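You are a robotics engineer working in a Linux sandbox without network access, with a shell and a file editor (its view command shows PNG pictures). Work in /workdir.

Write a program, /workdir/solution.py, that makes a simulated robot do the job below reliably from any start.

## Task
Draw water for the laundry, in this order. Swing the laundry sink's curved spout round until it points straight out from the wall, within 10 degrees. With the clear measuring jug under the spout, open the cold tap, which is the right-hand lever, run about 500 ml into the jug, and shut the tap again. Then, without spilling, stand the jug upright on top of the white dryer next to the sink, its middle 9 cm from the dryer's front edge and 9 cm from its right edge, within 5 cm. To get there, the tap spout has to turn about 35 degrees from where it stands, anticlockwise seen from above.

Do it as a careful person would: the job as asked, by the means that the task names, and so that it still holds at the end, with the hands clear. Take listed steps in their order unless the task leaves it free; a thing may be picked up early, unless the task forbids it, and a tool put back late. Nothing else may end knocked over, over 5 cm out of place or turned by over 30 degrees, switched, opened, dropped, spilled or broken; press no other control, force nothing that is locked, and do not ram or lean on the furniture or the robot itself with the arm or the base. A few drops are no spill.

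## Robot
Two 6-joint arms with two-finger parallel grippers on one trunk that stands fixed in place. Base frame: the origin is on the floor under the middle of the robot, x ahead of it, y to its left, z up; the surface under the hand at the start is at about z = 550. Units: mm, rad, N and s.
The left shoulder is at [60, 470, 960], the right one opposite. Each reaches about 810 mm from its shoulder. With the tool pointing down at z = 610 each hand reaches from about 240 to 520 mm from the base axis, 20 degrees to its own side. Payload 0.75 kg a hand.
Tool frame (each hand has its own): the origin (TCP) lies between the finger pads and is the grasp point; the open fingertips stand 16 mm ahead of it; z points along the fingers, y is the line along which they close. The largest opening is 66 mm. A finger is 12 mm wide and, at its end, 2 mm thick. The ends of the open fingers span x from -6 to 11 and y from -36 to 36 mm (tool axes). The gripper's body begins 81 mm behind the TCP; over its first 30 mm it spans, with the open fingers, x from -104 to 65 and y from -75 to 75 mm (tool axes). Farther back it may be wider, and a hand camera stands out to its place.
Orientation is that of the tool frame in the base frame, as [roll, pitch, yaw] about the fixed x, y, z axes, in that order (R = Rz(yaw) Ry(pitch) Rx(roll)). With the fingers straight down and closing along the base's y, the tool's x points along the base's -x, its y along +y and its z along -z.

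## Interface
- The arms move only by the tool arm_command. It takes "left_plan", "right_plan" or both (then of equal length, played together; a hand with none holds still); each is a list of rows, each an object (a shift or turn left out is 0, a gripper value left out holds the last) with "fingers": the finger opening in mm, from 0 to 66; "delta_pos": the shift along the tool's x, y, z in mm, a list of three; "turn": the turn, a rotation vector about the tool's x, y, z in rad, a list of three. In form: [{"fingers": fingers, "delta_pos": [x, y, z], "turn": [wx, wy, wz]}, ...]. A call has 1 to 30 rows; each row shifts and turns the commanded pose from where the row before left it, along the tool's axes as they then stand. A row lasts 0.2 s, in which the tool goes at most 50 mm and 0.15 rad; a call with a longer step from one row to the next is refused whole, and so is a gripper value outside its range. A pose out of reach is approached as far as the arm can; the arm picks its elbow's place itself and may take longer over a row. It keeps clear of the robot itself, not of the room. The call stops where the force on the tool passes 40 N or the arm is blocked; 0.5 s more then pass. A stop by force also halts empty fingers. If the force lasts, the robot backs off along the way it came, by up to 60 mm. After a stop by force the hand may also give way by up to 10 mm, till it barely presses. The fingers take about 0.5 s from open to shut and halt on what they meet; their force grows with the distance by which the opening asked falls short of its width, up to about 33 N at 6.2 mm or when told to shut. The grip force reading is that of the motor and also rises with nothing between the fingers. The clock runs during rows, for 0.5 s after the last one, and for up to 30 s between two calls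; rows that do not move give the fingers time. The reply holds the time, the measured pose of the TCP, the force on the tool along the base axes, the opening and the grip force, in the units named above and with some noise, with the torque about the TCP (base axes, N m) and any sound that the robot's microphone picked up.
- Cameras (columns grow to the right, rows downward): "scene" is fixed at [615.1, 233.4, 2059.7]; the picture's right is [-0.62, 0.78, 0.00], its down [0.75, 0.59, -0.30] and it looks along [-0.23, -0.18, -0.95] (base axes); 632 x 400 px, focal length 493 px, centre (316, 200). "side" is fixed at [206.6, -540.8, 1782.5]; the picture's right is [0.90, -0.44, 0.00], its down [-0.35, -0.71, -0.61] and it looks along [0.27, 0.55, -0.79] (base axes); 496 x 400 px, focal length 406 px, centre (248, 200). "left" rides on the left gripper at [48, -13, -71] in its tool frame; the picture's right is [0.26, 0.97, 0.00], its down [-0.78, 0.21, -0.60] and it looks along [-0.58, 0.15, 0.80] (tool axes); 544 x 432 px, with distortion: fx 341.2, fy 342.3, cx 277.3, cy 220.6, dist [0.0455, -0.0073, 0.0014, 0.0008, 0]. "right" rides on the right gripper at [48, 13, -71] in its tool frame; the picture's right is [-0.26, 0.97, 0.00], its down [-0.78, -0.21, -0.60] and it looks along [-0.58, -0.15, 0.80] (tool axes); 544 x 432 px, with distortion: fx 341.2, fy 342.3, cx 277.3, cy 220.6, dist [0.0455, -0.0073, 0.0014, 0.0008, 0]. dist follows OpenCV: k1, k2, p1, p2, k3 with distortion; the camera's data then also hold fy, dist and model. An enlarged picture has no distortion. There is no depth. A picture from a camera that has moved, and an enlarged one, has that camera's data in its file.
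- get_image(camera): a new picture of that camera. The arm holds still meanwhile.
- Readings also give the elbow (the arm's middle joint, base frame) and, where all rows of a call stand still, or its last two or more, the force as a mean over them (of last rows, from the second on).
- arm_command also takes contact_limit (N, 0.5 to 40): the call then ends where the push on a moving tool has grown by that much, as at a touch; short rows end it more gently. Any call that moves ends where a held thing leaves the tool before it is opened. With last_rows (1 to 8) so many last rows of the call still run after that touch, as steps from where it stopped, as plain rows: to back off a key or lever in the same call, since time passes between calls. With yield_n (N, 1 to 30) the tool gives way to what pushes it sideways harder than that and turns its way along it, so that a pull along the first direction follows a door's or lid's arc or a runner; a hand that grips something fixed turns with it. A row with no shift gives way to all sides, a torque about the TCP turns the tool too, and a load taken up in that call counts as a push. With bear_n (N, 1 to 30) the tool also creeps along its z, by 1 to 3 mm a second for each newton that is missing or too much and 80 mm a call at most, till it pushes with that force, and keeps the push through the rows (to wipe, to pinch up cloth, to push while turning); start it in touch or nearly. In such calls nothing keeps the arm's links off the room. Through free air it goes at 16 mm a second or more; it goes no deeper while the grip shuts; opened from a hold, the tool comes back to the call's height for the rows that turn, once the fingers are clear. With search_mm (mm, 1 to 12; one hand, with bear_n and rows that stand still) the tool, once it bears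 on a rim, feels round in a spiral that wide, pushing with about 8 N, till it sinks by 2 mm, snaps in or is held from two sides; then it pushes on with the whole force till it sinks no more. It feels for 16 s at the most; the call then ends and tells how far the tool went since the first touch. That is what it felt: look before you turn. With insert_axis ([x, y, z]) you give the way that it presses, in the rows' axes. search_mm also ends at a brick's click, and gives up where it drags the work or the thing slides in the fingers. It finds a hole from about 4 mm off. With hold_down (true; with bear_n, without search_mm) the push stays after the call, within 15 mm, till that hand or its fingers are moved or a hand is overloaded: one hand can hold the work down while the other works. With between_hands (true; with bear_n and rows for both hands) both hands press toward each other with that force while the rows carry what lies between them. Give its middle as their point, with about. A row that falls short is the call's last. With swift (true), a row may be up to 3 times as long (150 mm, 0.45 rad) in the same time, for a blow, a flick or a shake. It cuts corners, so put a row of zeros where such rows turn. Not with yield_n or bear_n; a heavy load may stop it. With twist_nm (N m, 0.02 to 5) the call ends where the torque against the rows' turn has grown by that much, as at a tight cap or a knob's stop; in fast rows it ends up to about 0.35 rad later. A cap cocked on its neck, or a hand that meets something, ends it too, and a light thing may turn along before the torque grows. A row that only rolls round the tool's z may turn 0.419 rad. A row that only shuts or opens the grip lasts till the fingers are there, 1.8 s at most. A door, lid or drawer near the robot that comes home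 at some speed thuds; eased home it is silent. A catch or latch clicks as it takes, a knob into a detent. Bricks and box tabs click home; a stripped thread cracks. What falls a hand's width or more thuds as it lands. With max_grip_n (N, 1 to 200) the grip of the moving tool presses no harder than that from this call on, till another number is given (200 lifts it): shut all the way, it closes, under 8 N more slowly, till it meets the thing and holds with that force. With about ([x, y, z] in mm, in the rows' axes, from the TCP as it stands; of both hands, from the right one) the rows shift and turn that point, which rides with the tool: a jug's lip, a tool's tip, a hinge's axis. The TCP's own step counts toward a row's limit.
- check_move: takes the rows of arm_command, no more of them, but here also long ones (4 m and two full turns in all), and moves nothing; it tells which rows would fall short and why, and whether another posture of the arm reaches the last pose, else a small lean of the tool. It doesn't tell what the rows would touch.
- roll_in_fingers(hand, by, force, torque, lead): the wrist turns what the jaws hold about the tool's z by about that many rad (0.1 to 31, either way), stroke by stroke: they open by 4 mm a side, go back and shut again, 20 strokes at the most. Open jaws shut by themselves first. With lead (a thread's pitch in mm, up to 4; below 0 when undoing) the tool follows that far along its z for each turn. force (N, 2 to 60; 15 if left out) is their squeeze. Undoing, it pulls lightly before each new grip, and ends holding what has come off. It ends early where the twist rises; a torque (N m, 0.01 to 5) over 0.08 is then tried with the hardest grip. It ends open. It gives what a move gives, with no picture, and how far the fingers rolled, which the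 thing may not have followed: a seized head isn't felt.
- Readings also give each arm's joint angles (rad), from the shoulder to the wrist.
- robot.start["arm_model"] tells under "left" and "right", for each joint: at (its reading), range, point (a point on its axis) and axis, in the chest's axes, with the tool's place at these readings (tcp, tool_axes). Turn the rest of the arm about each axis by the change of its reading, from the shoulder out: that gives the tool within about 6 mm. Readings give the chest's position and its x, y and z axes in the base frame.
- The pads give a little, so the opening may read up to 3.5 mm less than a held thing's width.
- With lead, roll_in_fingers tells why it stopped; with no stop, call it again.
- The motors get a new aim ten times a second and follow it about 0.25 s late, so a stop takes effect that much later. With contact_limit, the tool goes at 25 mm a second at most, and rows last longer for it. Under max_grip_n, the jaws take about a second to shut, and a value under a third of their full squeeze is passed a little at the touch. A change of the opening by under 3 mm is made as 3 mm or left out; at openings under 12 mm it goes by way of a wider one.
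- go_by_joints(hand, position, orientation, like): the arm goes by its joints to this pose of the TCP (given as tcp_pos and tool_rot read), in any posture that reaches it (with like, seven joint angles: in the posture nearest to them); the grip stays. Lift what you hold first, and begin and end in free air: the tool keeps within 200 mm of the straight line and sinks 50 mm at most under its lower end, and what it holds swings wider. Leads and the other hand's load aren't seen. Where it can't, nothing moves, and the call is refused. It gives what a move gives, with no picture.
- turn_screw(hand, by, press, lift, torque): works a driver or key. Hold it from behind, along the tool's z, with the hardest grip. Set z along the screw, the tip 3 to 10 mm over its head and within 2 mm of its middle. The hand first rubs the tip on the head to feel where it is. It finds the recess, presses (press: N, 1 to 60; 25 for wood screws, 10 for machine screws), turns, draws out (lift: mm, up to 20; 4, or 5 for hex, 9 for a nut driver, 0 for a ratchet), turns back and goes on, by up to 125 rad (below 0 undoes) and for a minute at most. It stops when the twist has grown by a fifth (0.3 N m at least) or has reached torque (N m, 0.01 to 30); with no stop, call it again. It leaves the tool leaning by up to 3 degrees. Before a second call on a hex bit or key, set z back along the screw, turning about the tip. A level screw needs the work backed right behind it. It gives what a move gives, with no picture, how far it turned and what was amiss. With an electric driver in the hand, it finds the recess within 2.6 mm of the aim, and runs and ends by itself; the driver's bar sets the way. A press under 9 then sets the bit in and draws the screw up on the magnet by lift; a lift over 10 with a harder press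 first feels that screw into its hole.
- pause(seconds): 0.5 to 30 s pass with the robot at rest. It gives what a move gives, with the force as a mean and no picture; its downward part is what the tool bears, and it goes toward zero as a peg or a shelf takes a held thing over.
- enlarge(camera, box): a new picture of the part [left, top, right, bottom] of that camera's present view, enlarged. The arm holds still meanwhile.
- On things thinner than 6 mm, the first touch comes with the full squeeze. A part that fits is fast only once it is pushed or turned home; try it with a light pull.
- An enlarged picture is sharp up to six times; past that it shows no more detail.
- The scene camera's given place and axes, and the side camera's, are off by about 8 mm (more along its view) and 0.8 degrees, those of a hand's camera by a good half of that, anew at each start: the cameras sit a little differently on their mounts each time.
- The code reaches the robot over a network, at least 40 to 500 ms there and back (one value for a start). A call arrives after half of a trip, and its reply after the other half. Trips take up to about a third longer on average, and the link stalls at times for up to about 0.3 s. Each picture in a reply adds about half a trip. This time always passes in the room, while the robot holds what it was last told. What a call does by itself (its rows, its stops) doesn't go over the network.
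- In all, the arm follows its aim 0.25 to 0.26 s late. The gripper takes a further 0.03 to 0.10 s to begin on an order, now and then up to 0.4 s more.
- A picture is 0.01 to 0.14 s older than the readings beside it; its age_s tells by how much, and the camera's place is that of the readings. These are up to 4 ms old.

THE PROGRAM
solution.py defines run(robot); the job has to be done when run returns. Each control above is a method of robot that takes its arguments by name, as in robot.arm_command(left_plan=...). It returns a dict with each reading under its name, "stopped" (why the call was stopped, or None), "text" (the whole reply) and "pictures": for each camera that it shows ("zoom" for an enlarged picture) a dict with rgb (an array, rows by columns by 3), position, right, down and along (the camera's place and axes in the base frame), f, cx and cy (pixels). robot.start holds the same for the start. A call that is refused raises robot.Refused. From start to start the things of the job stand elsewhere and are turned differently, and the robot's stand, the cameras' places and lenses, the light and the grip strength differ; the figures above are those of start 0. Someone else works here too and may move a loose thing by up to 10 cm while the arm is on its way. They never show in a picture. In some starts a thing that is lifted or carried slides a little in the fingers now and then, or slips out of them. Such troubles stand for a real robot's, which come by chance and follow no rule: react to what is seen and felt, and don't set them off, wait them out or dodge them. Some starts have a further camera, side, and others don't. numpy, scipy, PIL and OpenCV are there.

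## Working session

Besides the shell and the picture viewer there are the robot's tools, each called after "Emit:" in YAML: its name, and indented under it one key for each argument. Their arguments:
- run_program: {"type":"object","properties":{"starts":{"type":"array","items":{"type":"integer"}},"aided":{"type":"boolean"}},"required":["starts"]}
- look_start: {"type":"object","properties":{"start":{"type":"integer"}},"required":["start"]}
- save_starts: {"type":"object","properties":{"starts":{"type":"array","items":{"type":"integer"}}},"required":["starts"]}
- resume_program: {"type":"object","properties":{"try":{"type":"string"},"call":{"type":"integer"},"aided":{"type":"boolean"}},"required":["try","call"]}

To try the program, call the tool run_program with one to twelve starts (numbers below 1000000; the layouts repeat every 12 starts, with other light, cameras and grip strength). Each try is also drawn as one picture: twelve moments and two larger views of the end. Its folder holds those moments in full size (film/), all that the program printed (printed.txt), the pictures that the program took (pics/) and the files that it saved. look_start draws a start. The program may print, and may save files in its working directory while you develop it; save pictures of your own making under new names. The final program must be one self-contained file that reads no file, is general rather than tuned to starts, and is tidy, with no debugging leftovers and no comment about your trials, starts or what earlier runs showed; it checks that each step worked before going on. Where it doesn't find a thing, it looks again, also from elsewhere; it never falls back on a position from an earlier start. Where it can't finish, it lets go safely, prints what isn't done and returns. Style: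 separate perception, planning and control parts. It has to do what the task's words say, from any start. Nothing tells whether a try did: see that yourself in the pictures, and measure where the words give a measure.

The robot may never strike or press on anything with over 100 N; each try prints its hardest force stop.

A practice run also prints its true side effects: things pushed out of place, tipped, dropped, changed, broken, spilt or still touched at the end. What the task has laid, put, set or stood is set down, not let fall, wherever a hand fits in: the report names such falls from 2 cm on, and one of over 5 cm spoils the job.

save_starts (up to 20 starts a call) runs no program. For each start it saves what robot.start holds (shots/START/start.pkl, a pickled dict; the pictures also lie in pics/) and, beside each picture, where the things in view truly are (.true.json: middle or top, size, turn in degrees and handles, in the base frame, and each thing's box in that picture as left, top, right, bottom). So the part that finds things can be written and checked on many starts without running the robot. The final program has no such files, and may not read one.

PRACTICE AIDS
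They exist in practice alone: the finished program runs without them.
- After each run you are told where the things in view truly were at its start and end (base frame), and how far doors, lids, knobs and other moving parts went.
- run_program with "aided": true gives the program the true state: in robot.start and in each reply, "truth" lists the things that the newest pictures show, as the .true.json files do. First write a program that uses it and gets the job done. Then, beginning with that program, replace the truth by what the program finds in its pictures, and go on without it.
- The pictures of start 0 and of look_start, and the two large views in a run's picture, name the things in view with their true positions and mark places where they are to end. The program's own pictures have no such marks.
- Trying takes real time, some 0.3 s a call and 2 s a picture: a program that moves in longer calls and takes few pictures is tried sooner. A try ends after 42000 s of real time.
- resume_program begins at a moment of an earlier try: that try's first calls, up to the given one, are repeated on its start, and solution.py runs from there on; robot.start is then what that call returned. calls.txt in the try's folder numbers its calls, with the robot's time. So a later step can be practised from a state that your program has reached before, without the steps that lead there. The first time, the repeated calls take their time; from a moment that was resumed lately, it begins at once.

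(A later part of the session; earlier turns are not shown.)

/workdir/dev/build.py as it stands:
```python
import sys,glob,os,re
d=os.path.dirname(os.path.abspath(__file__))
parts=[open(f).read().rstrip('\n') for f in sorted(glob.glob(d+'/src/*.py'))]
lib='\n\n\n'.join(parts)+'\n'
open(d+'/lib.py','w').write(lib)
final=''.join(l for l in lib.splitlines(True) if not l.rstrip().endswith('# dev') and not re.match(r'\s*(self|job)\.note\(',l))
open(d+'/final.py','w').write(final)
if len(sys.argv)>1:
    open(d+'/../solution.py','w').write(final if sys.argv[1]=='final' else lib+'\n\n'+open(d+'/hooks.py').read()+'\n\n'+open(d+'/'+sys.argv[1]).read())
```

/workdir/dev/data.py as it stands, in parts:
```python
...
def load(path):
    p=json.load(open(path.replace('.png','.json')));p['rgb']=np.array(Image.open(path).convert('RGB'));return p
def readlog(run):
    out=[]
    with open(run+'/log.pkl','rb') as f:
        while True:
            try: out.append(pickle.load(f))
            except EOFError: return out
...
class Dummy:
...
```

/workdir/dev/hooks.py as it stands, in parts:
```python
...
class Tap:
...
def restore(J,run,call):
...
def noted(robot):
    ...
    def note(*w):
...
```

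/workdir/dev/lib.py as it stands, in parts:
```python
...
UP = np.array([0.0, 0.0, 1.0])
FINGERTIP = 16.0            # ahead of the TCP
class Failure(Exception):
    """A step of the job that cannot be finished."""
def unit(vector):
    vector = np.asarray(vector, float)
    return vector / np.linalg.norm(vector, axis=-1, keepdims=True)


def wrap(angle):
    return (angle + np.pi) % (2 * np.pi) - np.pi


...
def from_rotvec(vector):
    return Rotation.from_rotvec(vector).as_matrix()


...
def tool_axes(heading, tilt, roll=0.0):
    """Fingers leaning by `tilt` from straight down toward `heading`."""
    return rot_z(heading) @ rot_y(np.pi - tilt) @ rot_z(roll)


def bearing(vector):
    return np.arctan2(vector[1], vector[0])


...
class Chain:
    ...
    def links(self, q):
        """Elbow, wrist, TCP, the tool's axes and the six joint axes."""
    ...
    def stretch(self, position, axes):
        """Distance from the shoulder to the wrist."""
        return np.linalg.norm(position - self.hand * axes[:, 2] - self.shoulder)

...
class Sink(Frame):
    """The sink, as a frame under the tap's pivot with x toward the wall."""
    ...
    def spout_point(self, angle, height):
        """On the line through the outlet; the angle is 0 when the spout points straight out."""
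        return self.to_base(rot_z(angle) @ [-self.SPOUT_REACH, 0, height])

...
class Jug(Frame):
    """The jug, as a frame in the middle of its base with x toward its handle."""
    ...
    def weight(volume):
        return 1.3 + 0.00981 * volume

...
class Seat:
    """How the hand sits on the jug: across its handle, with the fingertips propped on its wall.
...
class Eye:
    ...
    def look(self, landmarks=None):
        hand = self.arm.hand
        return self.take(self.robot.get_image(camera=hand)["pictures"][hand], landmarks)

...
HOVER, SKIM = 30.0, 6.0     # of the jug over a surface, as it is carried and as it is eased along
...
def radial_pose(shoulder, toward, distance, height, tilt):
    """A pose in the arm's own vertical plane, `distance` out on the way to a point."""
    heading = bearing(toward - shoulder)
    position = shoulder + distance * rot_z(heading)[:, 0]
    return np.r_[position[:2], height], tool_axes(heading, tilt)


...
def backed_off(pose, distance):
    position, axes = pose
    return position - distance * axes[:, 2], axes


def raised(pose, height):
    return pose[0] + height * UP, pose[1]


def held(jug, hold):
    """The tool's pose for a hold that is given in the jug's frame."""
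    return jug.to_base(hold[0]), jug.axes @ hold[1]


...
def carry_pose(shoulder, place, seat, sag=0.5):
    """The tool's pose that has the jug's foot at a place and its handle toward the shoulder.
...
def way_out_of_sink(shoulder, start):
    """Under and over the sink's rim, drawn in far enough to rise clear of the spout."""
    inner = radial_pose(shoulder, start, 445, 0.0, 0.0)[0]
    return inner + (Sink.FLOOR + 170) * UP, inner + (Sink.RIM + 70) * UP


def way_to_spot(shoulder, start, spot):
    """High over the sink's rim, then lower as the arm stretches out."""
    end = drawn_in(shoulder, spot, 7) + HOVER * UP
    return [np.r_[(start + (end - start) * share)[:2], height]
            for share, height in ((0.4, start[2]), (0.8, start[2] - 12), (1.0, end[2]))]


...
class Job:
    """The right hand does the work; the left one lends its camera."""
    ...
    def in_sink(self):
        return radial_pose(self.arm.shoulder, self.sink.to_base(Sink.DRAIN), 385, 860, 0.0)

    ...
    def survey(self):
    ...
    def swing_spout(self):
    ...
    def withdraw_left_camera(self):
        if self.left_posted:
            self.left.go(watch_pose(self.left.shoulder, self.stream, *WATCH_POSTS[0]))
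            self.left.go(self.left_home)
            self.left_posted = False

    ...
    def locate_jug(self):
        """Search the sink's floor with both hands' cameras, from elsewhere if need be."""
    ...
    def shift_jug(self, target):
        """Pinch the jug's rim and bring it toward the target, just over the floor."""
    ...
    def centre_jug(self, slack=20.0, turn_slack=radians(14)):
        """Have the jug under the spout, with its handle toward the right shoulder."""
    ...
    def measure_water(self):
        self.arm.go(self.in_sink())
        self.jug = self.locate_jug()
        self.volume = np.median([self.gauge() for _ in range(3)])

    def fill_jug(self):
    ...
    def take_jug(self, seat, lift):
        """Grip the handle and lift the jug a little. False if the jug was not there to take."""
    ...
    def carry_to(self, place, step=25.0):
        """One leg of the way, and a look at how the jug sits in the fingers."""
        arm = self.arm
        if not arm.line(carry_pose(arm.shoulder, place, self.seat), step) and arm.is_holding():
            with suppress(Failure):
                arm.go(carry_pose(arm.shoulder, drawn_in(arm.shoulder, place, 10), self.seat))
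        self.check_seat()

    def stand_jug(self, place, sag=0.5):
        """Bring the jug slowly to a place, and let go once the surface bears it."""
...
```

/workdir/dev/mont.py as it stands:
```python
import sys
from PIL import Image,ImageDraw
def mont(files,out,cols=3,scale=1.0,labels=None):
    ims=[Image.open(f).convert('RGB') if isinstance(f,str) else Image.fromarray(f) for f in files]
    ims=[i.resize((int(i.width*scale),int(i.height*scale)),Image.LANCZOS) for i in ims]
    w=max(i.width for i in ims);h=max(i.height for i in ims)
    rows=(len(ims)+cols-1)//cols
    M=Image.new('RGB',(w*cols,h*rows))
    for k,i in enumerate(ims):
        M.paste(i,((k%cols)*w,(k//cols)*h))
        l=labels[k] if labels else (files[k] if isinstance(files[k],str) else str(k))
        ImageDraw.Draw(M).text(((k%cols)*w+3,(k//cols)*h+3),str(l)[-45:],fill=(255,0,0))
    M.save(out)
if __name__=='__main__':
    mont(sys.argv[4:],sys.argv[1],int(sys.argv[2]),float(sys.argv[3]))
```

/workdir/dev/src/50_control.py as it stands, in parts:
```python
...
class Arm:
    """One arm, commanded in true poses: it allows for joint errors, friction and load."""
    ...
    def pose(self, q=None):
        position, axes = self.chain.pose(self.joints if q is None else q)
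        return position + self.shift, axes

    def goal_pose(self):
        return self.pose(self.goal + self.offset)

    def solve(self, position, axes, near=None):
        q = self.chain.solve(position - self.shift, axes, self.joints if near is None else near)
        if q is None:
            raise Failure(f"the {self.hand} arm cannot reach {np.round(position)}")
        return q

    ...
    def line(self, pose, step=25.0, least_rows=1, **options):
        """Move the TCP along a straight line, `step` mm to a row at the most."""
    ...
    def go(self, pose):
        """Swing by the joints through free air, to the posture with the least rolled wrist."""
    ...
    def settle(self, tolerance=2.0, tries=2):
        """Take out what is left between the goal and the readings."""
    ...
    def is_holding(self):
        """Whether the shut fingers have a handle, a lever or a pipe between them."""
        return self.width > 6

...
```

View /workdir/dev/m.png

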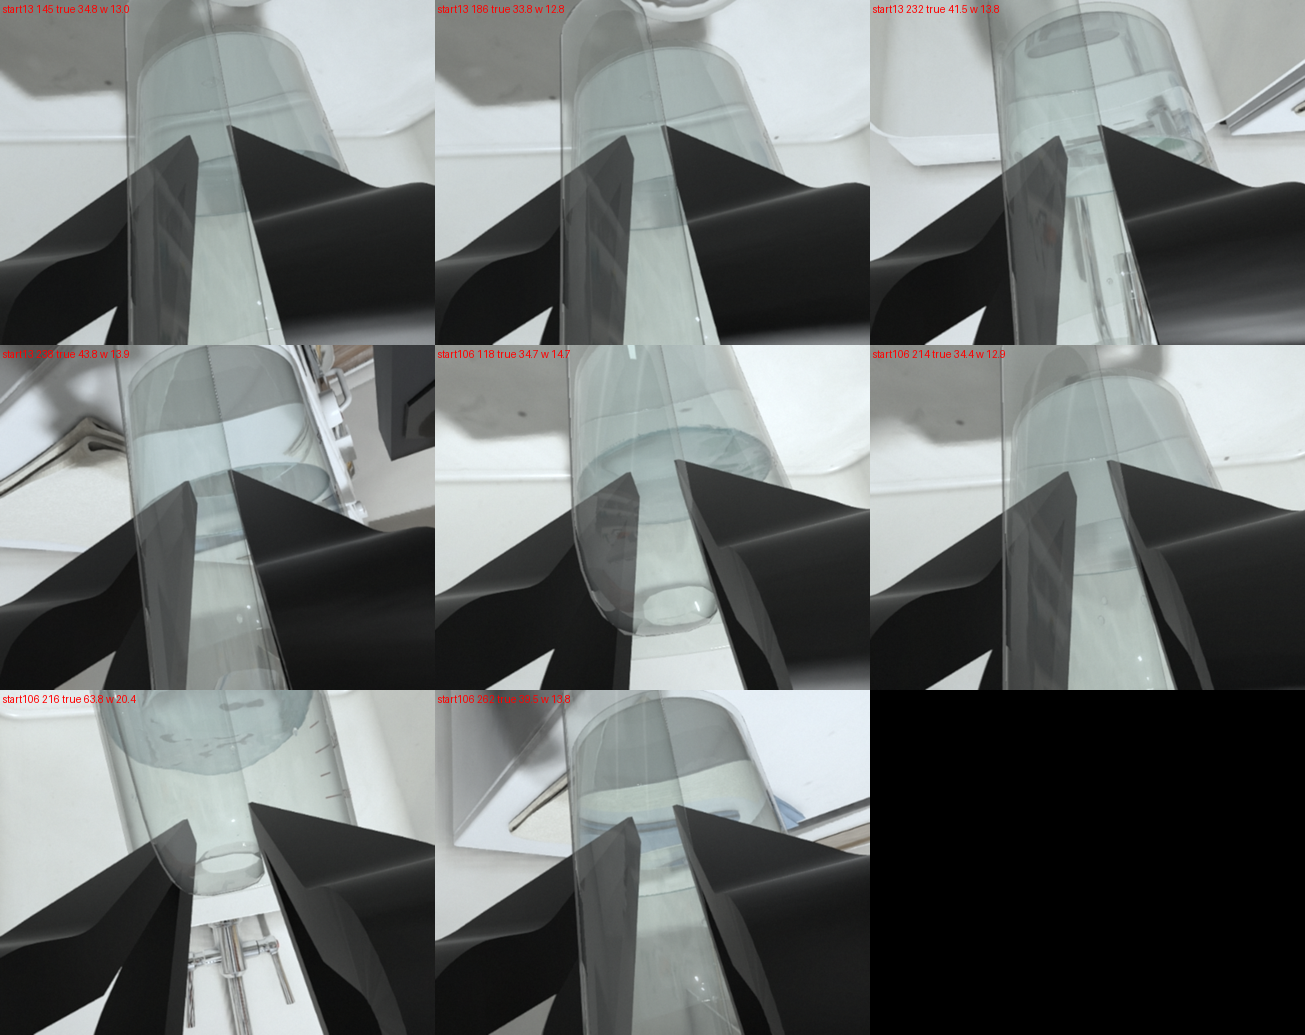

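```bash
cd /workdir/dev; cat > t30.py <<'E'
from data import *
run=sys.argv[1]; rs=[tuple(map(int,a.split('-'))) for a in sys.argv[2:]]
for n,tag,name,k,q in readlog('/workdir/runs/'+run):
    if any(a<=n<=b for a,b in rs) and 'right_joint angles' in q:
        t=[t for t in q.get('truth',[]) if t['name']=='measuring jug']
        p=np.array(q['right_tcp_pos']);R=Rotation.from_euler('xyz',q['right_tool_rot']).as_matrix()
        s=''
        if t:
            t=t[0];c=(np.array(t['centre'])-p)@R;h=(np.array(t['handles'][0])-p)@R
            s=f"c={c} h={h} tilt {t['tilt']} foot {t['foot_top_z'][0]}"
        print(n,name[:6],len(k.get('right_plan',[])),q['clock'],'z',p[2],'w',q['right_gripper_width'],'gf',q['right_finger_force'],s,[l for l in q['text'].split('\n') if 'sound' in l or 'hear' in l][:1])
E
python3 t30.py 032_start106 110-126 166-174 209-221 249-256
```

```text
110 arm_co 5 130.8 z 631.8 w 66.0 gf 0.0 c=[-38.3 -15.5  38.1] h=[ 23.3 -10.4 -13.5] tilt 0 foot 550.0 []
111 arm_co 1 131.8 z 632.9 w 66.0 gf 0.1 c=[-39.1 -15.5  40.1] h=[ 22.4 -10.6 -11.6] tilt 0 foot 550.0 []
112 arm_co 1 132.7 z 635.1 w 66.0 gf 0.1 c=[-35.2 -15.   40.5] h=[ 26.   -9.8 -11.6] tilt 0 foot 550.0 []
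113 arm_co 3 134.1 z 626.4 w 66.0 gf 0.2 c=[-34.7 -14.9  29.7] h=[ 26.4 -10.1 -22.5] tilt 0 foot 550.0 []
114 arm_co 2 135.6 z 624.4 w 12.9 gf 25.5 c=[-38.8 -16.1  29.6] h=[ 22.7 -10.8 -22.1] tilt 0 foot 550.0 []
115 go_by_ 0 137.2 z 624.4 w 12.9 gf 25.1 c=[-38.6 -16.2  29.5] h=[ 22.9 -10.8 -22.2] tilt 0 foot 550.0 []
116 go_by_ 0 139.2 z 624.4 w 12.9 gf 24.8 c=[-39.  -16.2  29.8] h=[ 22.4 -11.  -21.9] tilt 0 foot 550.0 []
117 arm_co 11 142.1 z 662.2 w 14.7 gf 25.1 c=[-20.7 -15.6  60.6] h=[ 40.6 -11.    7.8] tilt 1 foot 549.0 []
119 arm_co 3 144.0 z 683.4 w 15.0 gf 24.9 c=[-17.1 -13.1  63. ] h=[40.9 -8.6  7.2] tilt 1 foot 572.0 []
121 arm_co 6 146.5 z 669.9 w 15.0 gf 25.2 c=[-16.3 -13.5  63.2] h=[40.9 -8.6  7.1] tilt 2 foot 558.0 []
122 arm_co 7 148.7 z 656.9 w 15.0 gf 25.2 c=[-16.4 -14.9  63.5] h=[ 40.5 -11.1   6.4] tilt 8 foot 542.0 []
123 arm_co 2 150.2 z 645.6 w 66.0 gf 0.1 c=[-34.5 -17.1  69.9] h=[ 15.9 -16.6   6.4] tilt 0 foot 550.0 []
124 arm_co 5 152.0 z 703.3 w 66.0 gf 0.0 c=[-30.3 -20.4 149.2] h=[ 19.8 -20.   85.5] tilt 0 foot 550.0 []
125 go_by_ 0 154.6 z 858.8 w 66.0 gf 0.0 c=[-189.5  -15.9  241.5] h=[-109.1  -14.9  231.8] tilt 0 foot 550.0 []
126 go_by_ 0 156.6 z 859.6 w 66.0 gf 0.0 c=[-188.6  -16.2  242.7] h=[-108.2  -15.3  232.8] tilt 0 foot 550.0 []
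166 arm_co 3 199.7 z 625.4 w 66.0 gf 0.2 c=[-35.3 -14.3  28.8] h=[ 26.1  -8.8 -23.5] tilt 0 foot 550.0 []
167 arm_co 2 201.3 z 622.8 w 12.9 gf 25.1 c=[-40.2 -15.   28.9] h=[ 21.7 -10.4 -23.4] tilt 0 foot 550.0 []
168 go_by_ 0 202.9 z 622.7 w 12.9 gf 24.9 c=[-40.1 -15.1  28.7] h=[ 21.8 -10.5 -23.6] tilt 0 foot 550.0 []
169 go_by_ 0 205.0 z 622.7 w 12.9 gf 25.0 c=[-39.8 -15.1  28.6] h=[ 22.  -10.5 -23.8] tilt 0 foot 550.0 []
170 arm_co 11 207.9 z 661.5 w 12.9 gf 25.4 c=[-39.7 -14.7  28.8] h=[ 22.3 -11.2 -22.7] tilt 1 foot 587.0 []
172 arm_co 4 210.1 z 698.9 w 12.9 gf 25.4 c=[-39.9 -15.2  29.5] h=[ 22.6 -10.5 -22.5] tilt 8 foot 621.0 []
174 arm_co 5 212.4 z 687.6 w 13.5 gf 25.1 c=[-35.7 -15.1  36.3] h=[ 21.5 -11.1 -20.1] tilt 7 foot 606.0 []
209 arm_co 3 256.3 z 626.7 w 66.0 gf 0.1 c=[-35.5 -13.1  30.6] h=[ 26.   -8.1 -21.8] tilt 0 foot 550.0 []
210 arm_co 2 257.9 z 624.5 w 12.9 gf 25.0 c=[-39.7 -13.1  30.6] h=[ 22.4  -8.9 -21.9] tilt 0 foot 550.0 []
211 go_by_ 0 259.4 z 624.5 w 12.9 gf 24.6 c=[-39.5 -13.1  30.4] h=[ 21.8  -9.3 -21.5] tilt 0 foot 550.0 []
212 go_by_ 0 261.5 z 624.5 w 12.9 gf 24.8 c=[-39.3 -13.   30.4] h=[ 21.9  -9.3 -21.5] tilt 0 foot 550.0 []
213 arm_co 11 264.4 z 661.1 w 12.9 gf 25.8 c=[-39.7 -13.7  29.7] h=[ 21.7  -9.  -21.6] tilt 1 foot 585.0 []
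215 arm_co 9 267.6 z 841.0 w 20.4 gf 24.9 c=[ 28.5 -11.2  82.3] h=[55.9 -8.   6.6] tilt 20 foot 666.0 []
217 arm_co 13 271.5 z 732.7 w 20.4 gf 25.5 c=[ 39.7 -12.9  76.5] h=[ 56.3 -11.3  -2.5] tilt 21 foot 556.0 []
219 arm_co 4 273.6 z 724.7 w 20.4 gf 25.3 c=[ 48.2 -10.5  71.8] h=[ 53.8 -12.7  -9. ] tilt 28 foot 538.0 []
220 arm_co 13 277.0 z 683.9 w 20.4 gf 24.7 c=[ 34.1 -17.2  80.6] h=[ 57.8 -16.5   3.3] tilt 1 foot 549.0 []
221 arm_co 2 278.5 z 679.2 w 65.7 gf 0.1 c=[ 29.1 -17.2  82.2] h=[ 51.1 -16.9   5.2] tilt 0 foot 550.0 []
249 arm_co 3 308.3 z 626.8 w 65.7 gf 0.1 c=[-33.5 -12.8  29.4] h=[ 27.2  -8.  -22.6] tilt 0 foot 550.0 []
250 arm_co 2 309.8 z 626.3 w 12.9 gf 25.5 c=[-38.  -13.9  31.9] h=[ 23.1 -10.1 -20.3] tilt 0 foot 550.0 []
251 go_by_ 0 311.4 z 626.3 w 12.9 gf 24.5 c=[-38.5 -14.1  32.3] h=[ 23.3 -10.2 -20.5] tilt 0 foot 550.0 []
252 go_by_ 0 313.4 z 626.3 w 12.9 gf 25.5 c=[-38.9 -14.2  31.3] h=[ 23.2  -9.3 -20.4] tilt 0 foot 550.0 []
253 arm_co 11 316.3 z 662.6 w 12.9 gf 24.5 c=[-38.3 -14.8  32. ] h=[ 23.6  -9.7 -20.1] tilt 0 foot 585.0 []
255 arm_co 8 319.6 z 797.2 w 12.9 gf 24.8 c=[-38.5 -12.2  31.5] h=[ 22.9  -8.2 -19.4] tilt 0 foot 721.0 []
```

```bash
cd /workdir; cat > dev/x_exp.py <<'E'
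def run(robot):
    P=_json.load(open('/workdir/dev/exp.json'))
    r,J=noted(robot); arm=J.arm; J.survey(); J.swing_spout(); J.fill_jug(); out=open('exp.txt','w')
    def true():
        t=r.truth['measuring jug']; p,R=arm.pose(); c=(np.array(t['centre'])-p)@R; h=(np.array(t['handles'][0])-p)@R
        a=np.arctan2(c[0]-h[0],c[2]-h[2])+radians(84.6); tips=np.array([13.5,0,72])+tool_axes(np.pi,a)@(np.array([0,0,16])-c)
        return np.degrees(a),tips,t
    st={}
    def check():
        if not arm.is_holding(): print('LOST',file=out,flush=True); raise Failure('lost')
        J.eye.look(); a,tips,t=true(); J.seat=Seat(radians(a),tips[2]-st['dz']); J.note('seat',a,float(tips[2]-st['dz']),0.0)
        if abs(a-st['a'])>2 or abs(tips[2]-st['h'])>5:
            print(f"  slid #{r.n-1} {arm.clock-st['t']:.0f}s: {st['a']:.0f}/{st['h']:.0f} -> {a:.0f}/{tips[2]:.0f} x{tips[0]:.0f} tilt {t['tilt']} foot {t['foot_top_z'][0]} w={arm.width}",file=out,flush=True); st.update(a=a,h=tips[2])
    J.check_seat=check
    for tilt,height in P:
        J.centre_jug(35.0,radians(25)) if st else None
        low,high=way_out_of_sink(arm.shoulder,J.jug.origin); way=way_to_spot(arm.shoulder,high,J.landing)[:2]
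        grip=arm.grip
        def g(*a,**k):
            w=grip(*a,**k); s,tips,t=true(); st.update(a=s,h=tips[2],dz=tips[2]-height,t=arm.clock); return w
        arm.grip=g; ok=J.take_jug(Seat(radians(tilt),height),40); arm.grip=grip
        if not ok: continue
        print(f"take {tilt} w={arm.width} gf={arm.reply['right_finger_force']} vol={J.volume:.0f}",file=out,flush=True)
        try:
            check(); J.carry_to(low); arm.go(carry_pose(arm.shoulder,high,J.seat)); check()
            for p in way+[way[0],high]: J.carry_to(p)
            arm.go(carry_pose(arm.shoulder,low,J.seat)); check()
            J.carry_to(J.stream+HOVER*UP,15); print(f"  held {arm.clock-st['t']:.0f}s",file=out,flush=True); J.stand_jug(J.stream)
            J.measure_water()
            if J.volume<430: print('SPILT',J.volume,file=out,flush=True); return
        except Failure as e: print('fail',e,file=out,flush=True); return
E
echo '[[34,61],[34,61],[34,61],[34,61],[34,61],[34,61]]' > dev/exp.json; python3 dev/build.py x_exp.py
```

```text
(no output)
```

Emit:
run_program:
  starts: [106,111,13,6]
  aided: true

```text
start 106: the program crashed; ended at 147 s after 129 calls; force stops 1, the hardest at 40 N; side effects: none; picture: runs/033_start106/film.png
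truly, at the start (base frame, mm): tap spout middle [733.0, -275.0, 1130.0], turned to -35.0 degrees (shut 0.0, open 60.0); measuring jug middle [593.0, -353.0, 622.0], turned -90.0 degrees; tumble dryer top top [535.0, 360.0, 850.0], turned -90.0 degrees; hand towel middle [552.0, 498.0, 861.0], its own corners [[401.0, 600.0, 853.0], [399.0, 593.0, 859.0], [396.0, 585.0, 864.0], [415.0, 599.0, 870.0]], 26% lying open; tumble dryer water tank middle [318.0, 548.0, 768.0], slid to 0.0 (shut 0.0, open 200.0); tumble dryer program dial middle [236.0, 365.0, 776.0], turned to 0.0 degrees (shut 0.0, open 315.0)
truly, at the end (base frame, mm): tap spout middle [719.0, -321.0, 1130.0], turned to 0.4 degrees (shut 0.0, open 60.0); measuring jug middle [603.0, -317.0, 622.0], turned -156.0 degrees; tumble dryer top top [535.0, 360.0, 850.0], turned -90.0 degrees; hand towel middle [552.0, 198.0, 861.0], its own corners [[401.0, 300.0, 853.0], [399.0, 293.0, 859.0], [396.0, 285.0, 864.0], [415.0, 299.0, 870.0]], 26% lying open; plug middle [794.0, -74.0, 873.0], turned -90.0 degrees; cold tap middle [797.0, -384.0, 931.0], turned to -0.0 degrees (shut 0.0, open 85.0); hot tap middle [797.0, -256.0, 931.0], turned to 0.0 degrees (shut 0.0, open 85.0)
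truly, parts that move: tap spout turns from 0 (shut) to 60 (open) degrees: -35 at the start, -35.9 to 0.4 on the way, 0.4 at the end; tumble dryer water tank slides from 0 (shut) to 200 (open) mm: 0 at the start, 0 to 0 on the way, 0 at the end; tumble dryer program dial turns from 0 (shut) to 315 (open) degrees: 0 at the start, 0 to 0 on the way, 0 at the end; tumble dryer start button slides from 0 (shut) to 2 (open) mm: -0 at the start, -0 to -0 on the way, -0 at the end; hot tap turns from 0 (shut) to 85 (open) degrees: 0 at the start, 0 to 0 on the way, 0 at the end; cold tap turns from 0 (shut) to 85 (open) degrees: 0 at the start, 0 to 27.8 on the way, -0 at the end
STOP 112 lever stopped in row 7 (right hand): the force on the tool passed its limit at 40 N (the readings are from after the stop); the commanded pose is now the measured one
Traceback (most recent call last):
  File "solution.py", line 1717, in run
    arm.grip=g; ok=J.take_jug(Seat(radians(tilt),height),40); arm.grip=grip
                   ~~~~~~~~~~^^^^^^^^^^^^^^^^^^^^^^^^^^^^^^^
  File "solution.py", line 1493, in take_jug
    if self.left_posted and not self.jug_still_there():
                                ~~~~~~~~~~~~~~~~~~~~^^
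  File "solution.py", line 1326, in jug_still_there
    now = self.look_for_jug(self.jug.origin, 25, [self.left_eye])
  File "solution.py", line 1307, in look_for_jug
    self.note("jug", jug, score)
    ~~~~~~~~~^^^^^^^^^^^^^^^^^^^
  File "solution.py", line 1682, in note
    with open('states.pkl','ab') as f: _pickle.dump((r.n-1,snapshot(J)),f)
                                                           ~~~~~~~~^^^
  File "solution.py", line 1663, in snapshot
    return _pickle.dumps(dict(job={k:plain(v) for k,v in d(J,('robot','arm','left','eye','left_eye','note','dials')).items() if not isinstance(v,(View,Arm,Eye)) and not hasattr(v,'robot') and not callable(v)},
           ~~~~~~~~~~~~~^^^^^^^^^^^^^^^^^^^^^^^^^^^^^^^^^^^^^^^^^^^^^^^^^^^^^^^^^^^^^^^^^^^^^^^^^^^^^^^^^^^^^^^^^^^^^^^^^^^^^^^^^^^^^^^^^^^^^^^^^^^^^^^^^^^^^^^^^^^^^^^^^^^^^^^^^^^^^^^^^^^^^^^^^^^^^^^^^^^^^^^^^
AttributeError: Can't get local object 'run.<locals>.g'

start 111: the program crashed; ended at 128 s after 128 calls; force stops 0; side effects: none; picture: runs/033_start111/film.png
truly, at the start (base frame, mm): tap spout middle [733.0, -175.0, 1130.0], turned to -35.0 degrees (shut 0.0, open 60.0); measuring jug middle [573.0, -189.0, 622.0], turned 89.0 degrees; tumble dryer top top [535.0, 460.0, 850.0], turned -90.0 degrees; tumble dryer program dial middle [236.0, 465.0, 776.0], turned to 0.0 degrees (shut 0.0, open 315.0); lint roller middle [614.0, 320.0, 1446.0], turned -96.0 degrees; hand towel middle [552.0, 599.0, 861.0], its own corners [[401.0, 700.0, 853.0], [399.0, 693.0, 859.0], [396.0, 685.0, 864.0], [415.0, 699.0, 870.0]], 26% lying open
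truly, at the end (base frame, mm): tap spout middle [719.0, -221.0, 1130.0], turned to 0.7 degrees (shut 0.0, open 60.0); measuring jug middle [593.0, -228.0, 622.0], turned -157.0 degrees; tumble dryer top top [535.0, 460.0, 850.0], turned -90.0 degrees; hand towel middle [552.0, 299.0, 861.0], its own corners [[401.0, 400.0, 853.0], [399.0, 393.0, 859.0], [396.0, 385.0, 864.0], [415.0, 399.0, 870.0]], 26% lying open; cold tap middle [797.0, -284.0, 931.0], turned to -0.0 degrees (shut 0.0, open 85.0); plug middle [794.0, -23.0, 873.0], turned -90.0 degrees; hot tap middle [797.0, -156.0, 931.0], turned to 0.0 degrees (shut 0.0, open 85.0)
truly, parts that move: tap spout turns from 0 (shut) to 60 (open) degrees: -35 at the start, -35.2 to 0.7 on the way, 0.7 at the end; tumble dryer program dial turns from 0 (shut) to 315 (open) degrees: 0 at the start, 0 to 0 on the way, 0 at the end; hot tap turns from 0 (shut) to 85 (open) degrees: 0 at the start, 0 to 0 on the way, 0 at the end; cold tap turns from 0 (shut) to 85 (open) degrees: 0 at the start, 0 to 27.7 on the way, -0 at the end
Traceback (most recent call last):
  File "solution.py", line 1717, in run
    arm.grip=g; ok=J.take_jug(Seat(radians(tilt),height),40); arm.grip=grip
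                   ~~~~~~~~~~^^^^^^^^^^^^^^^^^^^^^^^^^^^^^^^
  File "solution.py", line 1493, in take_jug
    if self.left_posted and not self.jug_still_there():
                                ~~~~~~~~~~~~~~~~~~~~^^
  File "solution.py", line 1326, in jug_still_there
    now = self.look_for_jug(self.jug.origin, 25, [self.left_eye])
  File "solution.py", line 1307, in look_for_jug
    self.note("jug", jug, score)
    ~~~~~~~~~^^^^^^^^^^^^^^^^^^^
  File "solution.py", line 1682, in note
    with open('states.pkl','ab') as f: _pickle.dump((r.n-1,snapshot(J)),f)
                                                           ~~~~~~~~^^^
  File "solution.py", line 1663, in snapshot
    return _pickle.dumps(dict(job={k:plain(v) for k,v in d(J,('robot','arm','left','eye','left_eye','note','dials')).items() if not isinstance(v,(View,Arm,Eye)) and not hasattr(v,'robot') and not callable(v)},
           ~~~~~~~~~~~~~^^^^^^^^^^^^^^^^^^^^^^^^^^^^^^^^^^^^^^^^^^^^^^^^^^^^^^^^^^^^^^^^^^^^^^^^^^^^^^^^^^^^^^^^^^^^^^^^^^^^^^^^^^^^^^^^^^^^^^^^^^^^^^^^^^^^^^^^^^^^^^^^^^^^^^^^^^^^^^^^^^^^^^^^^^^^^^^^^^^^^^^^^
AttributeError: Can't get local object 'run.<locals>.g'

start 13: the program crashed; ended at 154 s after 140 calls; force stops 1, the hardest at 40 N; side effects: none; picture: runs/033_start13/film.png
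truly, at the start (base frame, mm): tap spout middle [733.0, -175.0, 1130.0], turned to -35.0 degrees (shut 0.0, open 60.0); measuring jug middle [596.0, -230.0, 622.0], turned 1.0 degrees; tumble dryer top top [535.0, 460.0, 850.0], turned -90.0 degrees; tumble dryer program dial middle [236.0, 465.0, 776.0], turned to 0.0 degrees (shut 0.0, open 315.0); lint roller middle [614.0, 320.0, 1446.0], turned -96.0 degrees; hand towel middle [552.0, 598.0, 861.0], its own corners [[401.0, 700.0, 853.0], [399.0, 693.0, 859.0], [397.0, 685.0, 864.0], [415.0, 699.0, 870.0]], 26% lying open
truly, at the end (base frame, mm): tap spout middle [719.0, -222.0, 1130.0], turned to 1.6 degrees (shut 0.0, open 60.0); measuring jug middle [591.0, -231.0, 622.0], turned -156.0 degrees; tumble dryer top top [535.0, 460.0, 850.0], turned -90.0 degrees; hand towel middle [552.0, 298.0, 861.0], its own corners [[401.0, 400.0, 853.0], [399.0, 393.0, 859.0], [396.0, 385.0, 864.0], [415.0, 399.0, 870.0]], 26% lying open; cold tap middle [797.0, -284.0, 931.0], turned to -0.0 degrees (shut 0.0, open 85.0); hot tap middle [797.0, -156.0, 931.0], turned to 0.0 degrees (shut 0.0, open 85.0); plug middle [815.0, 0.0, 873.0], turned -90.0 degrees
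truly, parts that move: tap spout turns from 0 (shut) to 60 (open) degrees: -35 at the start, -35 to 1.6 on the way, 1.6 at the end; tumble dryer program dial turns from 0 (shut) to 315 (open) degrees: 0 at the start, 0 to 0 on the way, 0 at the end; hot tap turns from 0 (shut) to 85 (open) degrees: 0 at the start, 0 to 0 on the way, 0 at the end; cold tap turns from 0 (shut) to 85 (open) degrees: 0 at the start, 0 to 26.9 on the way, -0 at the end
STOP 72 lead stopped in row 8 (right hand): the force on the tool passed its limit at 40 N (the readings are from after the stop); the commanded pose is now the measured one
Traceback (most recent call last):
  File "solution.py", line 1717, in run
    arm.grip=g; ok=J.take_jug(Seat(radians(tilt),height),40); arm.grip=grip
                   ~~~~~~~~~~^^^^^^^^^^^^^^^^^^^^^^^^^^^^^^^
  File "solution.py", line 1493, in take_jug
    if self.left_posted and not self.jug_still_there():
                                ~~~~~~~~~~~~~~~~~~~~^^
  File "solution.py", line 1326, in jug_still_there
    now = self.look_for_jug(self.jug.origin, 25, [self.left_eye])
  File "solution.py", line 1307, in look_for_jug
    self.note("jug", jug, score)
    ~~~~~~~~~^^^^^^^^^^^^^^^^^^^
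  File "solution.py", line 1682, in note
    with open('states.pkl','ab') as f: _pickle.dump((r.n-1,snapshot(J)),f)
                                                           ~~~~~~~~^^^
  File "solution.py", line 1663, in snapshot
    return _pickle.dumps(dict(job={k:plain(v) for k,v in d(J,('robot','arm','left','eye','left_eye','note','dials')).items() if not isinstance(v,(View,Arm,Eye)) and not hasattr(v,'robot') and not callable(v)},
           ~~~~~~~~~~~~~^^^^^^^^^^^^^^^^^^^^^^^^^^^^^^^^^^^^^^^^^^^^^^^^^^^^^^^^^^^^^^^^^^^^^^^^^^^^^^^^^^^^^^^^^^^^^^^^^^^^^^^^^^^^^^^^^^^^^^^^^^^^^^^^^^^^^^^^^^^^^^^^^^^^^^^^^^^^^^^^^^^^^^^^^^^^^^^^^^^^^^^^^
AttributeError: Can't get local object 'run.<locals>.g'

start 6: the program crashed; ended at 118 s after 117 calls; force stops 1, the hardest at 40 N; side effects: none; picture: runs/033_start6/film.png
truly, at the start (base frame, mm): tap spout middle [733.0, -225.0, 1130.0], turned to -35.0 degrees (shut 0.0, open 60.0); measuring jug middle [593.0, -264.0, 622.0], turned 91.0 degrees; tumble dryer top top [535.0, 410.0, 850.0], turned -90.0 degrees; hand towel middle [552.0, 549.0, 861.0], its own corners [[401.0, 650.0, 853.0], [399.0, 643.0, 859.0], [396.0, 635.0, 864.0], [415.0, 649.0, 870.0]], 26% lying open; tumble dryer program dial middle [236.0, 415.0, 776.0], turned to 0.0 degrees (shut 0.0, open 315.0); tumble dryer water tank middle [318.0, 598.0, 768.0], slid to 0.0 (shut 0.0, open 200.0)
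truly, at the end (base frame, mm): tap spout middle [719.0, -271.0, 1130.0], turned to 0.5 degrees (shut 0.0, open 60.0); measuring jug middle [591.0, -280.0, 622.0], turned -162.0 degrees; tumble dryer top top [535.0, 410.0, 850.0], turned -90.0 degrees; hand towel middle [552.0, 249.0, 861.0], its own corners [[401.0, 350.0, 853.0], [399.0, 343.0, 859.0], [396.0, 335.0, 864.0], [415.0, 349.0, 870.0]], 26% lying open; plug middle [794.0, -84.0, 873.0], turned -90.0 degrees; cold tap middle [797.0, -334.0, 931.0], turned to -0.0 degrees (shut 0.0, open 85.0); hot tap middle [797.0, -206.0, 931.0], turned to 0.0 degrees (shut 0.0, open 85.0)
truly, parts that move: tap spout turns from 0 (shut) to 60 (open) degrees: -35 at the start, -35.3 to 0.5 on the way, 0.5 at the end; tumble dryer program dial turns from 0 (shut) to 315 (open) degrees: 0 at the start, 0 to 0 on the way, 0 at the end; tumble dryer water tank slides from 0 (shut) to 200 (open) mm: 0 at the start, 0 to 0 on the way, 0 at the end; tumble dryer start button slides from 0 (shut) to 2 (open) mm: -0 at the start, -0 to -0 on the way, -0 at the end; hot tap turns from 0 (shut) to 85 (open) degrees: 0 at the start, 0 to 0 on the way, 0 at the end; cold tap turns from 0 (shut) to 85 (open) degrees: 0 at the start, 0 to 30.4 on the way, -0 at the end
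STOP 100 lever stopped in row 8 (right hand): the force on the tool passed its limit at 40 N (the readings are from after the stop); the commanded pose is now the measured one
Traceback (most recent call last):
  File "solution.py", line 1717, in run
    arm.grip=g; ok=J.take_jug(Seat(radians(tilt),height),40); arm.grip=grip
                   ~~~~~~~~~~^^^^^^^^^^^^^^^^^^^^^^^^^^^^^^^
  File "solution.py", line 1493, in take_jug
    if self.left_posted and not self.jug_still_there():
                                ~~~~~~~~~~~~~~~~~~~~^^
  File "solution.py", line 1326, in jug_still_there
    now = self.look_for_jug(self.jug.origin, 25, [self.left_eye])
  File "solution.py", line 1307, in look_for_jug
    self.note("jug", jug, score)
    ~~~~~~~~~^^^^^^^^^^^^^^^^^^^
  File "solution.py", line 1682, in note
    with open('states.pkl','ab') as f: _pickle.dump((r.n-1,snapshot(J)),f)
                                                           ~~~~~~~~^^^
  File "solution.py", line 1663, in snapshot
    return _pickle.dumps(dict(job={k:plain(v) for k,v in d(J,('robot','arm','left','eye','left_eye','note','dials')).items() if not isinstance(v,(View,Arm,Eye)) and not hasattr(v,'robot') and not callable(v)},
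           ~~~~~~~~~~~~~^^^^^^^^^^^^^^^^^^^^^^^^^^^^^^^^^^^^^^^^^^^^^^^^^^^^^^^^^^^^^^^^^^^^^^^^^^^^^^^^^^^^^^^^^^^^^^^^^^^^^^^^^^^^^^^^^^^^^^^^^^^^^^^^^^^^^^^^^^^^^^^^^^^^^^^^^^^^^^^^^^^^^^^^^^^^^^^^^^^^^^^^^
AttributeError: Can't get local object 'run.<locals>.g'
```

```bash
cd /workdir; python3 - <<'E'
s=open('dev/x_exp.py').read()
a=s.index("        grip=arm.grip"); b=s.index("        if not ok")
s=s[:a]+'''        grip=Arm.grip
        def g(*a,**k):
            w=grip(*a,**k); s,tips,t=true(); st.update(a=s,h=tips[2],dz=tips[2]-height,t=arm.clock); return w
        Arm.grip=g; ok=J.take_jug(Seat(radians(tilt),height),40); Arm.grip=grip
'''+s[b:]
open('dev/x_exp.py','w').write(s)
E
python3 dev/build.py x_exp.py
```

```text
(no output)
```

Emit:
run_program:
  starts: [106]
  aided: true

```text
start 106: the program ran to its end; ended at 292 s after 242 calls; force stops 0; side effects: measuring jug tipped; measuring jug is still touched; picture: runs/034_start106/film.png
truly, at the start (base frame, mm): tap spout middle [733.0, -275.0, 1130.0], turned to -35.0 degrees (shut 0.0, open 60.0); measuring jug middle [593.0, -353.0, 622.0], turned -90.0 degrees; tumble dryer top top [535.0, 360.0, 850.0], turned -90.0 degrees; hand towel middle [552.0, 498.0, 861.0], its own corners [[401.0, 600.0, 853.0], [399.0, 593.0, 859.0], [396.0, 585.0, 864.0], [415.0, 599.0, 870.0]], 26% lying open; tumble dryer water tank middle [318.0, 548.0, 768.0], slid to 0.0 (shut 0.0, open 200.0); tumble dryer program dial middle [236.0, 365.0, 776.0], turned to 0.0 degrees (shut 0.0, open 315.0)
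truly, at the end (base frame, mm): tap spout middle [719.0, -323.0, 1130.0], turned to 2.3 degrees (shut 0.0, open 60.0); measuring jug middle [621.0, -317.0, 661.0], turned -162.0 degrees; tumble dryer top top [535.0, 360.0, 850.0], turned -90.0 degrees; hot tap middle [797.0, -256.0, 931.0], turned to 0.0 degrees (shut 0.0, open 85.0); cold tap middle [797.0, -384.0, 931.0], turned to -0.0 degrees (shut 0.0, open 85.0); plug middle [794.0, -74.0, 873.0], turned -90.0 degrees; hand towel middle [552.0, 498.0, 861.0], its own corners [[401.0, 600.0, 853.0], [399.0, 593.0, 859.0], [396.0, 585.0, 864.0], [415.0, 599.0, 870.0]], 26% lying open; tumble dryer water tank middle [318.0, 548.0, 768.0], slid to 0.0 (shut 0.0, open 200.0); tumble dryer program dial middle [236.0, 365.0, 776.0], turned to 0.0 degrees (shut 0.0, open 315.0)
truly, parts that move: tap spout turns from 0 (shut) to 60 (open) degrees: -35 at the start, -36 to 2.3 on the way, 2.3 at the end; tumble dryer water tank slides from 0 (shut) to 200 (open) mm: 0 at the start, 0 to 0 on the way, 0 at the end; tumble dryer program dial turns from 0 (shut) to 315 (open) degrees: 0 at the start, 0 to 0 on the way, 0 at the end; tumble dryer start button slides from 0 (shut) to 2 (open) mm: -0 at the start, -0 to -0 on the way, -0 at the end; hot tap turns from 0 (shut) to 85 (open) degrees: 0 at the start, 0 to 0 on the way, 0 at the end; cold tap turns from 0 (shut) to 85 (open) degrees: 0 at the start, 0 to 27.1 on the way, -0 at the end
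```

```bash
cd /workdir; cat runs/034*/exp.txt
```

```text
take 34 w=12.9 gf=24.9 vol=501
  slid #137 25s: 34/61 -> 38/65 x47 tilt 4 foot 708.0 w=13.5
  held 28s
take 34 w=16.8 gf=24.8 vol=501
  slid #175 7s: 34/61 -> 34/107 x49 tilt 0 foot 550.0 w=16.8
  slid #177 10s: 34/107 -> 40/107 x48 tilt 5 foot 712.0 w=16.8
  slid #181 14s: 40/107 -> 42/106 x51 tilt 6 foot 923.0 w=16.8
  slid #191 28s: 42/106 -> 49/111 x50 tilt 11 foot 565.0 w=16.8
  held 28s
take 34 w=12.9 gf=24.8 vol=501
  slid #228 9s: 34/60 -> 87/145 x75 tilt 53 foot 580.0 w=21.9
  slid #230 11s: 87/145 -> 104/145 x75 tilt 43 foot 904.0 w=21.9
  slid #234 17s: 104/145 -> 115/142 x82 tilt 46 foot 888.0 w=21.6
  slid #238 23s: 115/142 -> 119/148 x80 tilt 43 foot 901.0 w=21.9
  slid #242 29s: 119/148 -> 143/154 x88 tilt 68 foot 553.0 w=21.6
  held 29s
fail the right arm cannot reach [ 683. -297.  738.]
```

```bash
cd /workdir/dev; cat > t31.py <<'E'
from data import *
st=pickle.load(open('/workdir/shots/8/start.pkl','rb')); A=Arm(Dummy(st),'right'); C=A.chain
print('hand',C.hand,'upper',C.upper,'fore',C.forearm,np.degrees(C.limits))
axes=tool_axes(-np.pi/2,np.pi/2); hold=(np.array([95,0,100])+16*axes[:,2],axes)
def cp(place,turn=radians(63)): return held(Jug(*place[:2],bearing(A.shoulder-place)-turn,place[2]),hold)
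for y0 in(-320,-270,-220):
    S=Sink(797,y0); s=S.spout_point(0,551)
    P=[('grip',cp(s)),('back',backed_off(cp(s),60)),('above',raised(backed_off(cp(s),60),120))]
    for d,z in((530,850),(445,930)): P.append((f'{d}',cp(radial_pose(A.shoulder,s,d,z,0)[0])))
    g=np.array([340,y0+470,850.]); hi=radial_pose(A.shoulder,s,445,930,0)[0]
    for p in way_to_spot(A.shoulder,hi,g)+[g]: P.append(('way',cp(p)))
    for n,p in P:
        q=C.solve(*p); e,w=C.links(q)[:2]
        print(y0,n,np.degrees(q).round(0),'stretch %.0f'%C.stretch(*p),'wrist',w.round(0),'elbow',e.round(0),'tcp',p[0].round(0))
E
python3 t31.py; ls ../runs/034_start106/film
```

```text
hand 199.80693181168664 upper [ 59.5  -0.  300. ] fore 300.02996517014765 [[-175.  175.]
 [-104.   70.]
 [   2.  178.]
 [-175.  175.]
 [-105.  126.]
 [-175.  175.]]
00_0s.png
01_18s.png
02_42s.png
03_60s.png
04_79s.png
05_100s.png
06_119s.png
07_147s.png
08_174s.png
09_206s.png
10_259s.png
11_292s.pngTraceback (most recent call last):
  File "/workdir/dev/t31.py", line 13, in <module>
    q=C.solve(*p); e,w=C.links(q)[:2]
                       ~~~~~~~^^^
  File "/workdir/dev/lib.py", line 107, in links
    waist = rot_z(self.sense * q[0])
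                               ~^^^
TypeError: 'NoneType' object is not subscriptable
```

```bash
cd /workdir; cp -r dev/src dev/src_v3; cat > dev/x_hook.py <<'E'
def hook(t,depth,z,delta=0.0,roll=0.0):
    axes=tool_axes(-np.pi/2-radians(delta),radians(t),radians(roll))
    return np.array([95.0,0,z])+(depth-FINGERTIP)*axes[:,2],axes
TURN=radians(58)
def centre_jug(self, slack=20.0, turn_slack=radians(14)):
    target = Jug(*self.stream[:2], bearing(self.arm.shoulder - self.stream)-TURN, Sink.FLOOR)
    self.jug = self.locate_jug()
    self.arm.go(self.in_sink())
    for _ in range(7):
        if (np.linalg.norm(self.jug.origin - target.origin) < slack
                and abs(wrap(self.jug.yaw - target.yaw)) < turn_slack):
            return
        self.shift_jug(target)
        self.jug = self.locate_jug()
    raise Failure("the jug could not be set under the spout")
Job.centre_jug=centre_jug
def run(robot):
    P=_json.load(open('/workdir/dev/exp.json'))
    r,J=noted(robot); arm=J.arm; out=open('exp.txt','w')
    if P.get('from'): restore(J,*P['from'])
    else: J.survey(); J.swing_spout(); J.fill_jug(); J.note('filled'); print('filled',r.n-1,file=out,flush=True)
    st={}
    def say(k,always=True):
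        t=r.truth['measuring jug']; p,R=arm.pose(); c=(np.array(t['centre'])-p)@R; h=(np.array(t['handles'][0])-p)@R
        if always or np.linalg.norm(np.r_[c,h]-st['ch'])>7:
            print(f"{k} #{r.n-1} t={arm.clock:.0f} c={c.round(0)} h={h.round(0)} at {t['centre']} yaw {t['yaw']} tilt {t['tilt']} foot {t['foot_top_z'][0]} w={arm.width} e={(p-arm.goal_pose()[0]).round(0)}"+(f" q={np.degrees(arm.read).round(0)}" if P.get('q') else ''),file=out,flush=True); st['ch']=np.r_[c,h]
    v=P.get('verbose',True)
    for H in P['holds']:
        hold=hook(*H); pose=held(J.jug,hold); print('hold',H,file=out)
        def cp(place,up=0.0):
            p,R=held(Jug(*place[:2],bearing(arm.shoulder-place)-TURN,place[2]),hold)
            return p,from_rotvec(radians(up)*unit(np.cross(R[:,2],UP)))@R
        arm.go(raised(backed_off(pose,H[1]+30),90)); arm.grip(P['open']); say('above',v)if v else 0
        arm.line(backed_off(pose,H[1]+22),15); arm.settle(); say('before',v) if v else 0
        if P.get('pics'): J.eye.look(); J.left_eye.look()
        arm.line(pose,6); say('in')
        arm.grip(0); say('grip')
        if P.get('pics'): J.eye.look(); J.left_eye.look()
        arm.weight=Jug.weight(J.volume); arm.weight_at=(45*UP-hold[0])@hold[1]
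        up=P.get('up',0)
        arm.line(raised(pose,20),4); say('lift',v); arm.line(cp(J.jug.origin+50*UP,up),8); say('up',v)
        if P.get('pics'): J.eye.look(); J.left_eye.look()
        if P.get('carry'):
            J.withdraw_left_camera()
            a=radial_pose(arm.shoulder,J.stream,520,820,0)[0]; b=radial_pose(arm.shoulder,J.stream,445,935,0)[0]
            way=[a,b]+way_to_spot(arm.shoulder,b,J.landing)[:2]
            for p in way+way[-2::-1]+[J.stream+50*UP]:
                if not arm.line(cp(p,up)): print('stopped',file=out)
                say('carry',v)
                if not arm.is_holding(): say('LOST'); return
            place=J.stream
        else: place=J.jug.origin
        arm.line(cp(place+20*UP),8); arm.line(cp(place+5*UP),4); say('lower',v); arm.weight=0
        arm.line(cp(place-3*UP),6,7); say('rest'); arm.grip(P['open']); say('open',v)
        arm.line(backed_off(arm.goal_pose(),H[1]+30),10); say('out',v); arm.line(raised(arm.goal_pose(),90)); arm.grip(66)
        J.measure_water(); print('volume',J.volume,file=out,flush=True)
        if J.volume<430: return
        J.centre_jug(35.0,radians(25))
E
echo '{"holds":[[55,25,99,0,0]],"open":20,"pics":1,"q":1}' > dev/exp.json; python3 dev/build.py x_hook.py
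```

```text
(no output)
```

Emit:
run_program:
  starts: [106]
  aided: true

```text
start 106: the program ran to its end; ended at 173 s after 149 calls; force stops 0; side effects: none; picture: runs/035_start106/film.png
truly, at the start (base frame, mm): tap spout middle [733.0, -275.0, 1130.0], turned to -35.0 degrees (shut 0.0, open 60.0); measuring jug middle [593.0, -353.0, 622.0], turned -90.0 degrees; tumble dryer top top [535.0, 360.0, 850.0], turned -90.0 degrees; hand towel middle [552.0, 498.0, 861.0], its own corners [[401.0, 600.0, 853.0], [399.0, 593.0, 859.0], [396.0, 585.0, 864.0], [415.0, 599.0, 870.0]], 26% lying open; tumble dryer water tank middle [318.0, 548.0, 768.0], slid to 0.0 (shut 0.0, open 200.0); tumble dryer program dial middle [236.0, 365.0, 776.0], turned to 0.0 degrees (shut 0.0, open 315.0)
truly, at the end (base frame, mm): tap spout middle [719.0, -321.0, 1130.0], turned to 0.3 degrees (shut 0.0, open 60.0); measuring jug middle [599.0, -302.0, 622.0], turned 137.0 degrees; tumble dryer top top [535.0, 360.0, 850.0], turned -90.0 degrees; hand towel middle [552.0, 198.0, 861.0], its own corners [[401.0, 300.0, 853.0], [399.0, 293.0, 859.0], [396.0, 285.0, 864.0], [415.0, 299.0, 870.0]], 26% lying open; plug middle [794.0, -74.0, 873.0], turned -90.0 degrees; cold tap middle [797.0, -384.0, 931.0], turned to -0.0 degrees (shut 0.0, open 85.0); hot tap middle [797.0, -256.0, 931.0], turned to 0.0 degrees (shut 0.0, open 85.0)
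truly, parts that move: tap spout turns from 0 (shut) to 60 (open) degrees: -35 at the start, -36 to 0.3 on the way, 0.3 at the end; tumble dryer water tank slides from 0 (shut) to 200 (open) mm: 0 at the start, 0 to 0 on the way, 0 at the end; tumble dryer program dial turns from 0 (shut) to 315 (open) degrees: 0 at the start, 0 to 0 on the way, 0 at the end; tumble dryer start button slides from 0 (shut) to 2 (open) mm: -0 at the start, -0 to -0 on the way, -0 at the end; hot tap turns from 0 (shut) to 85 (open) degrees: 0 at the start, 0 to 0 on the way, 0 at the end; cold tap turns from 0 (shut) to 85 (open) degrees: 0 at the start, 0 to 28.5 on the way, -0 at the end
```

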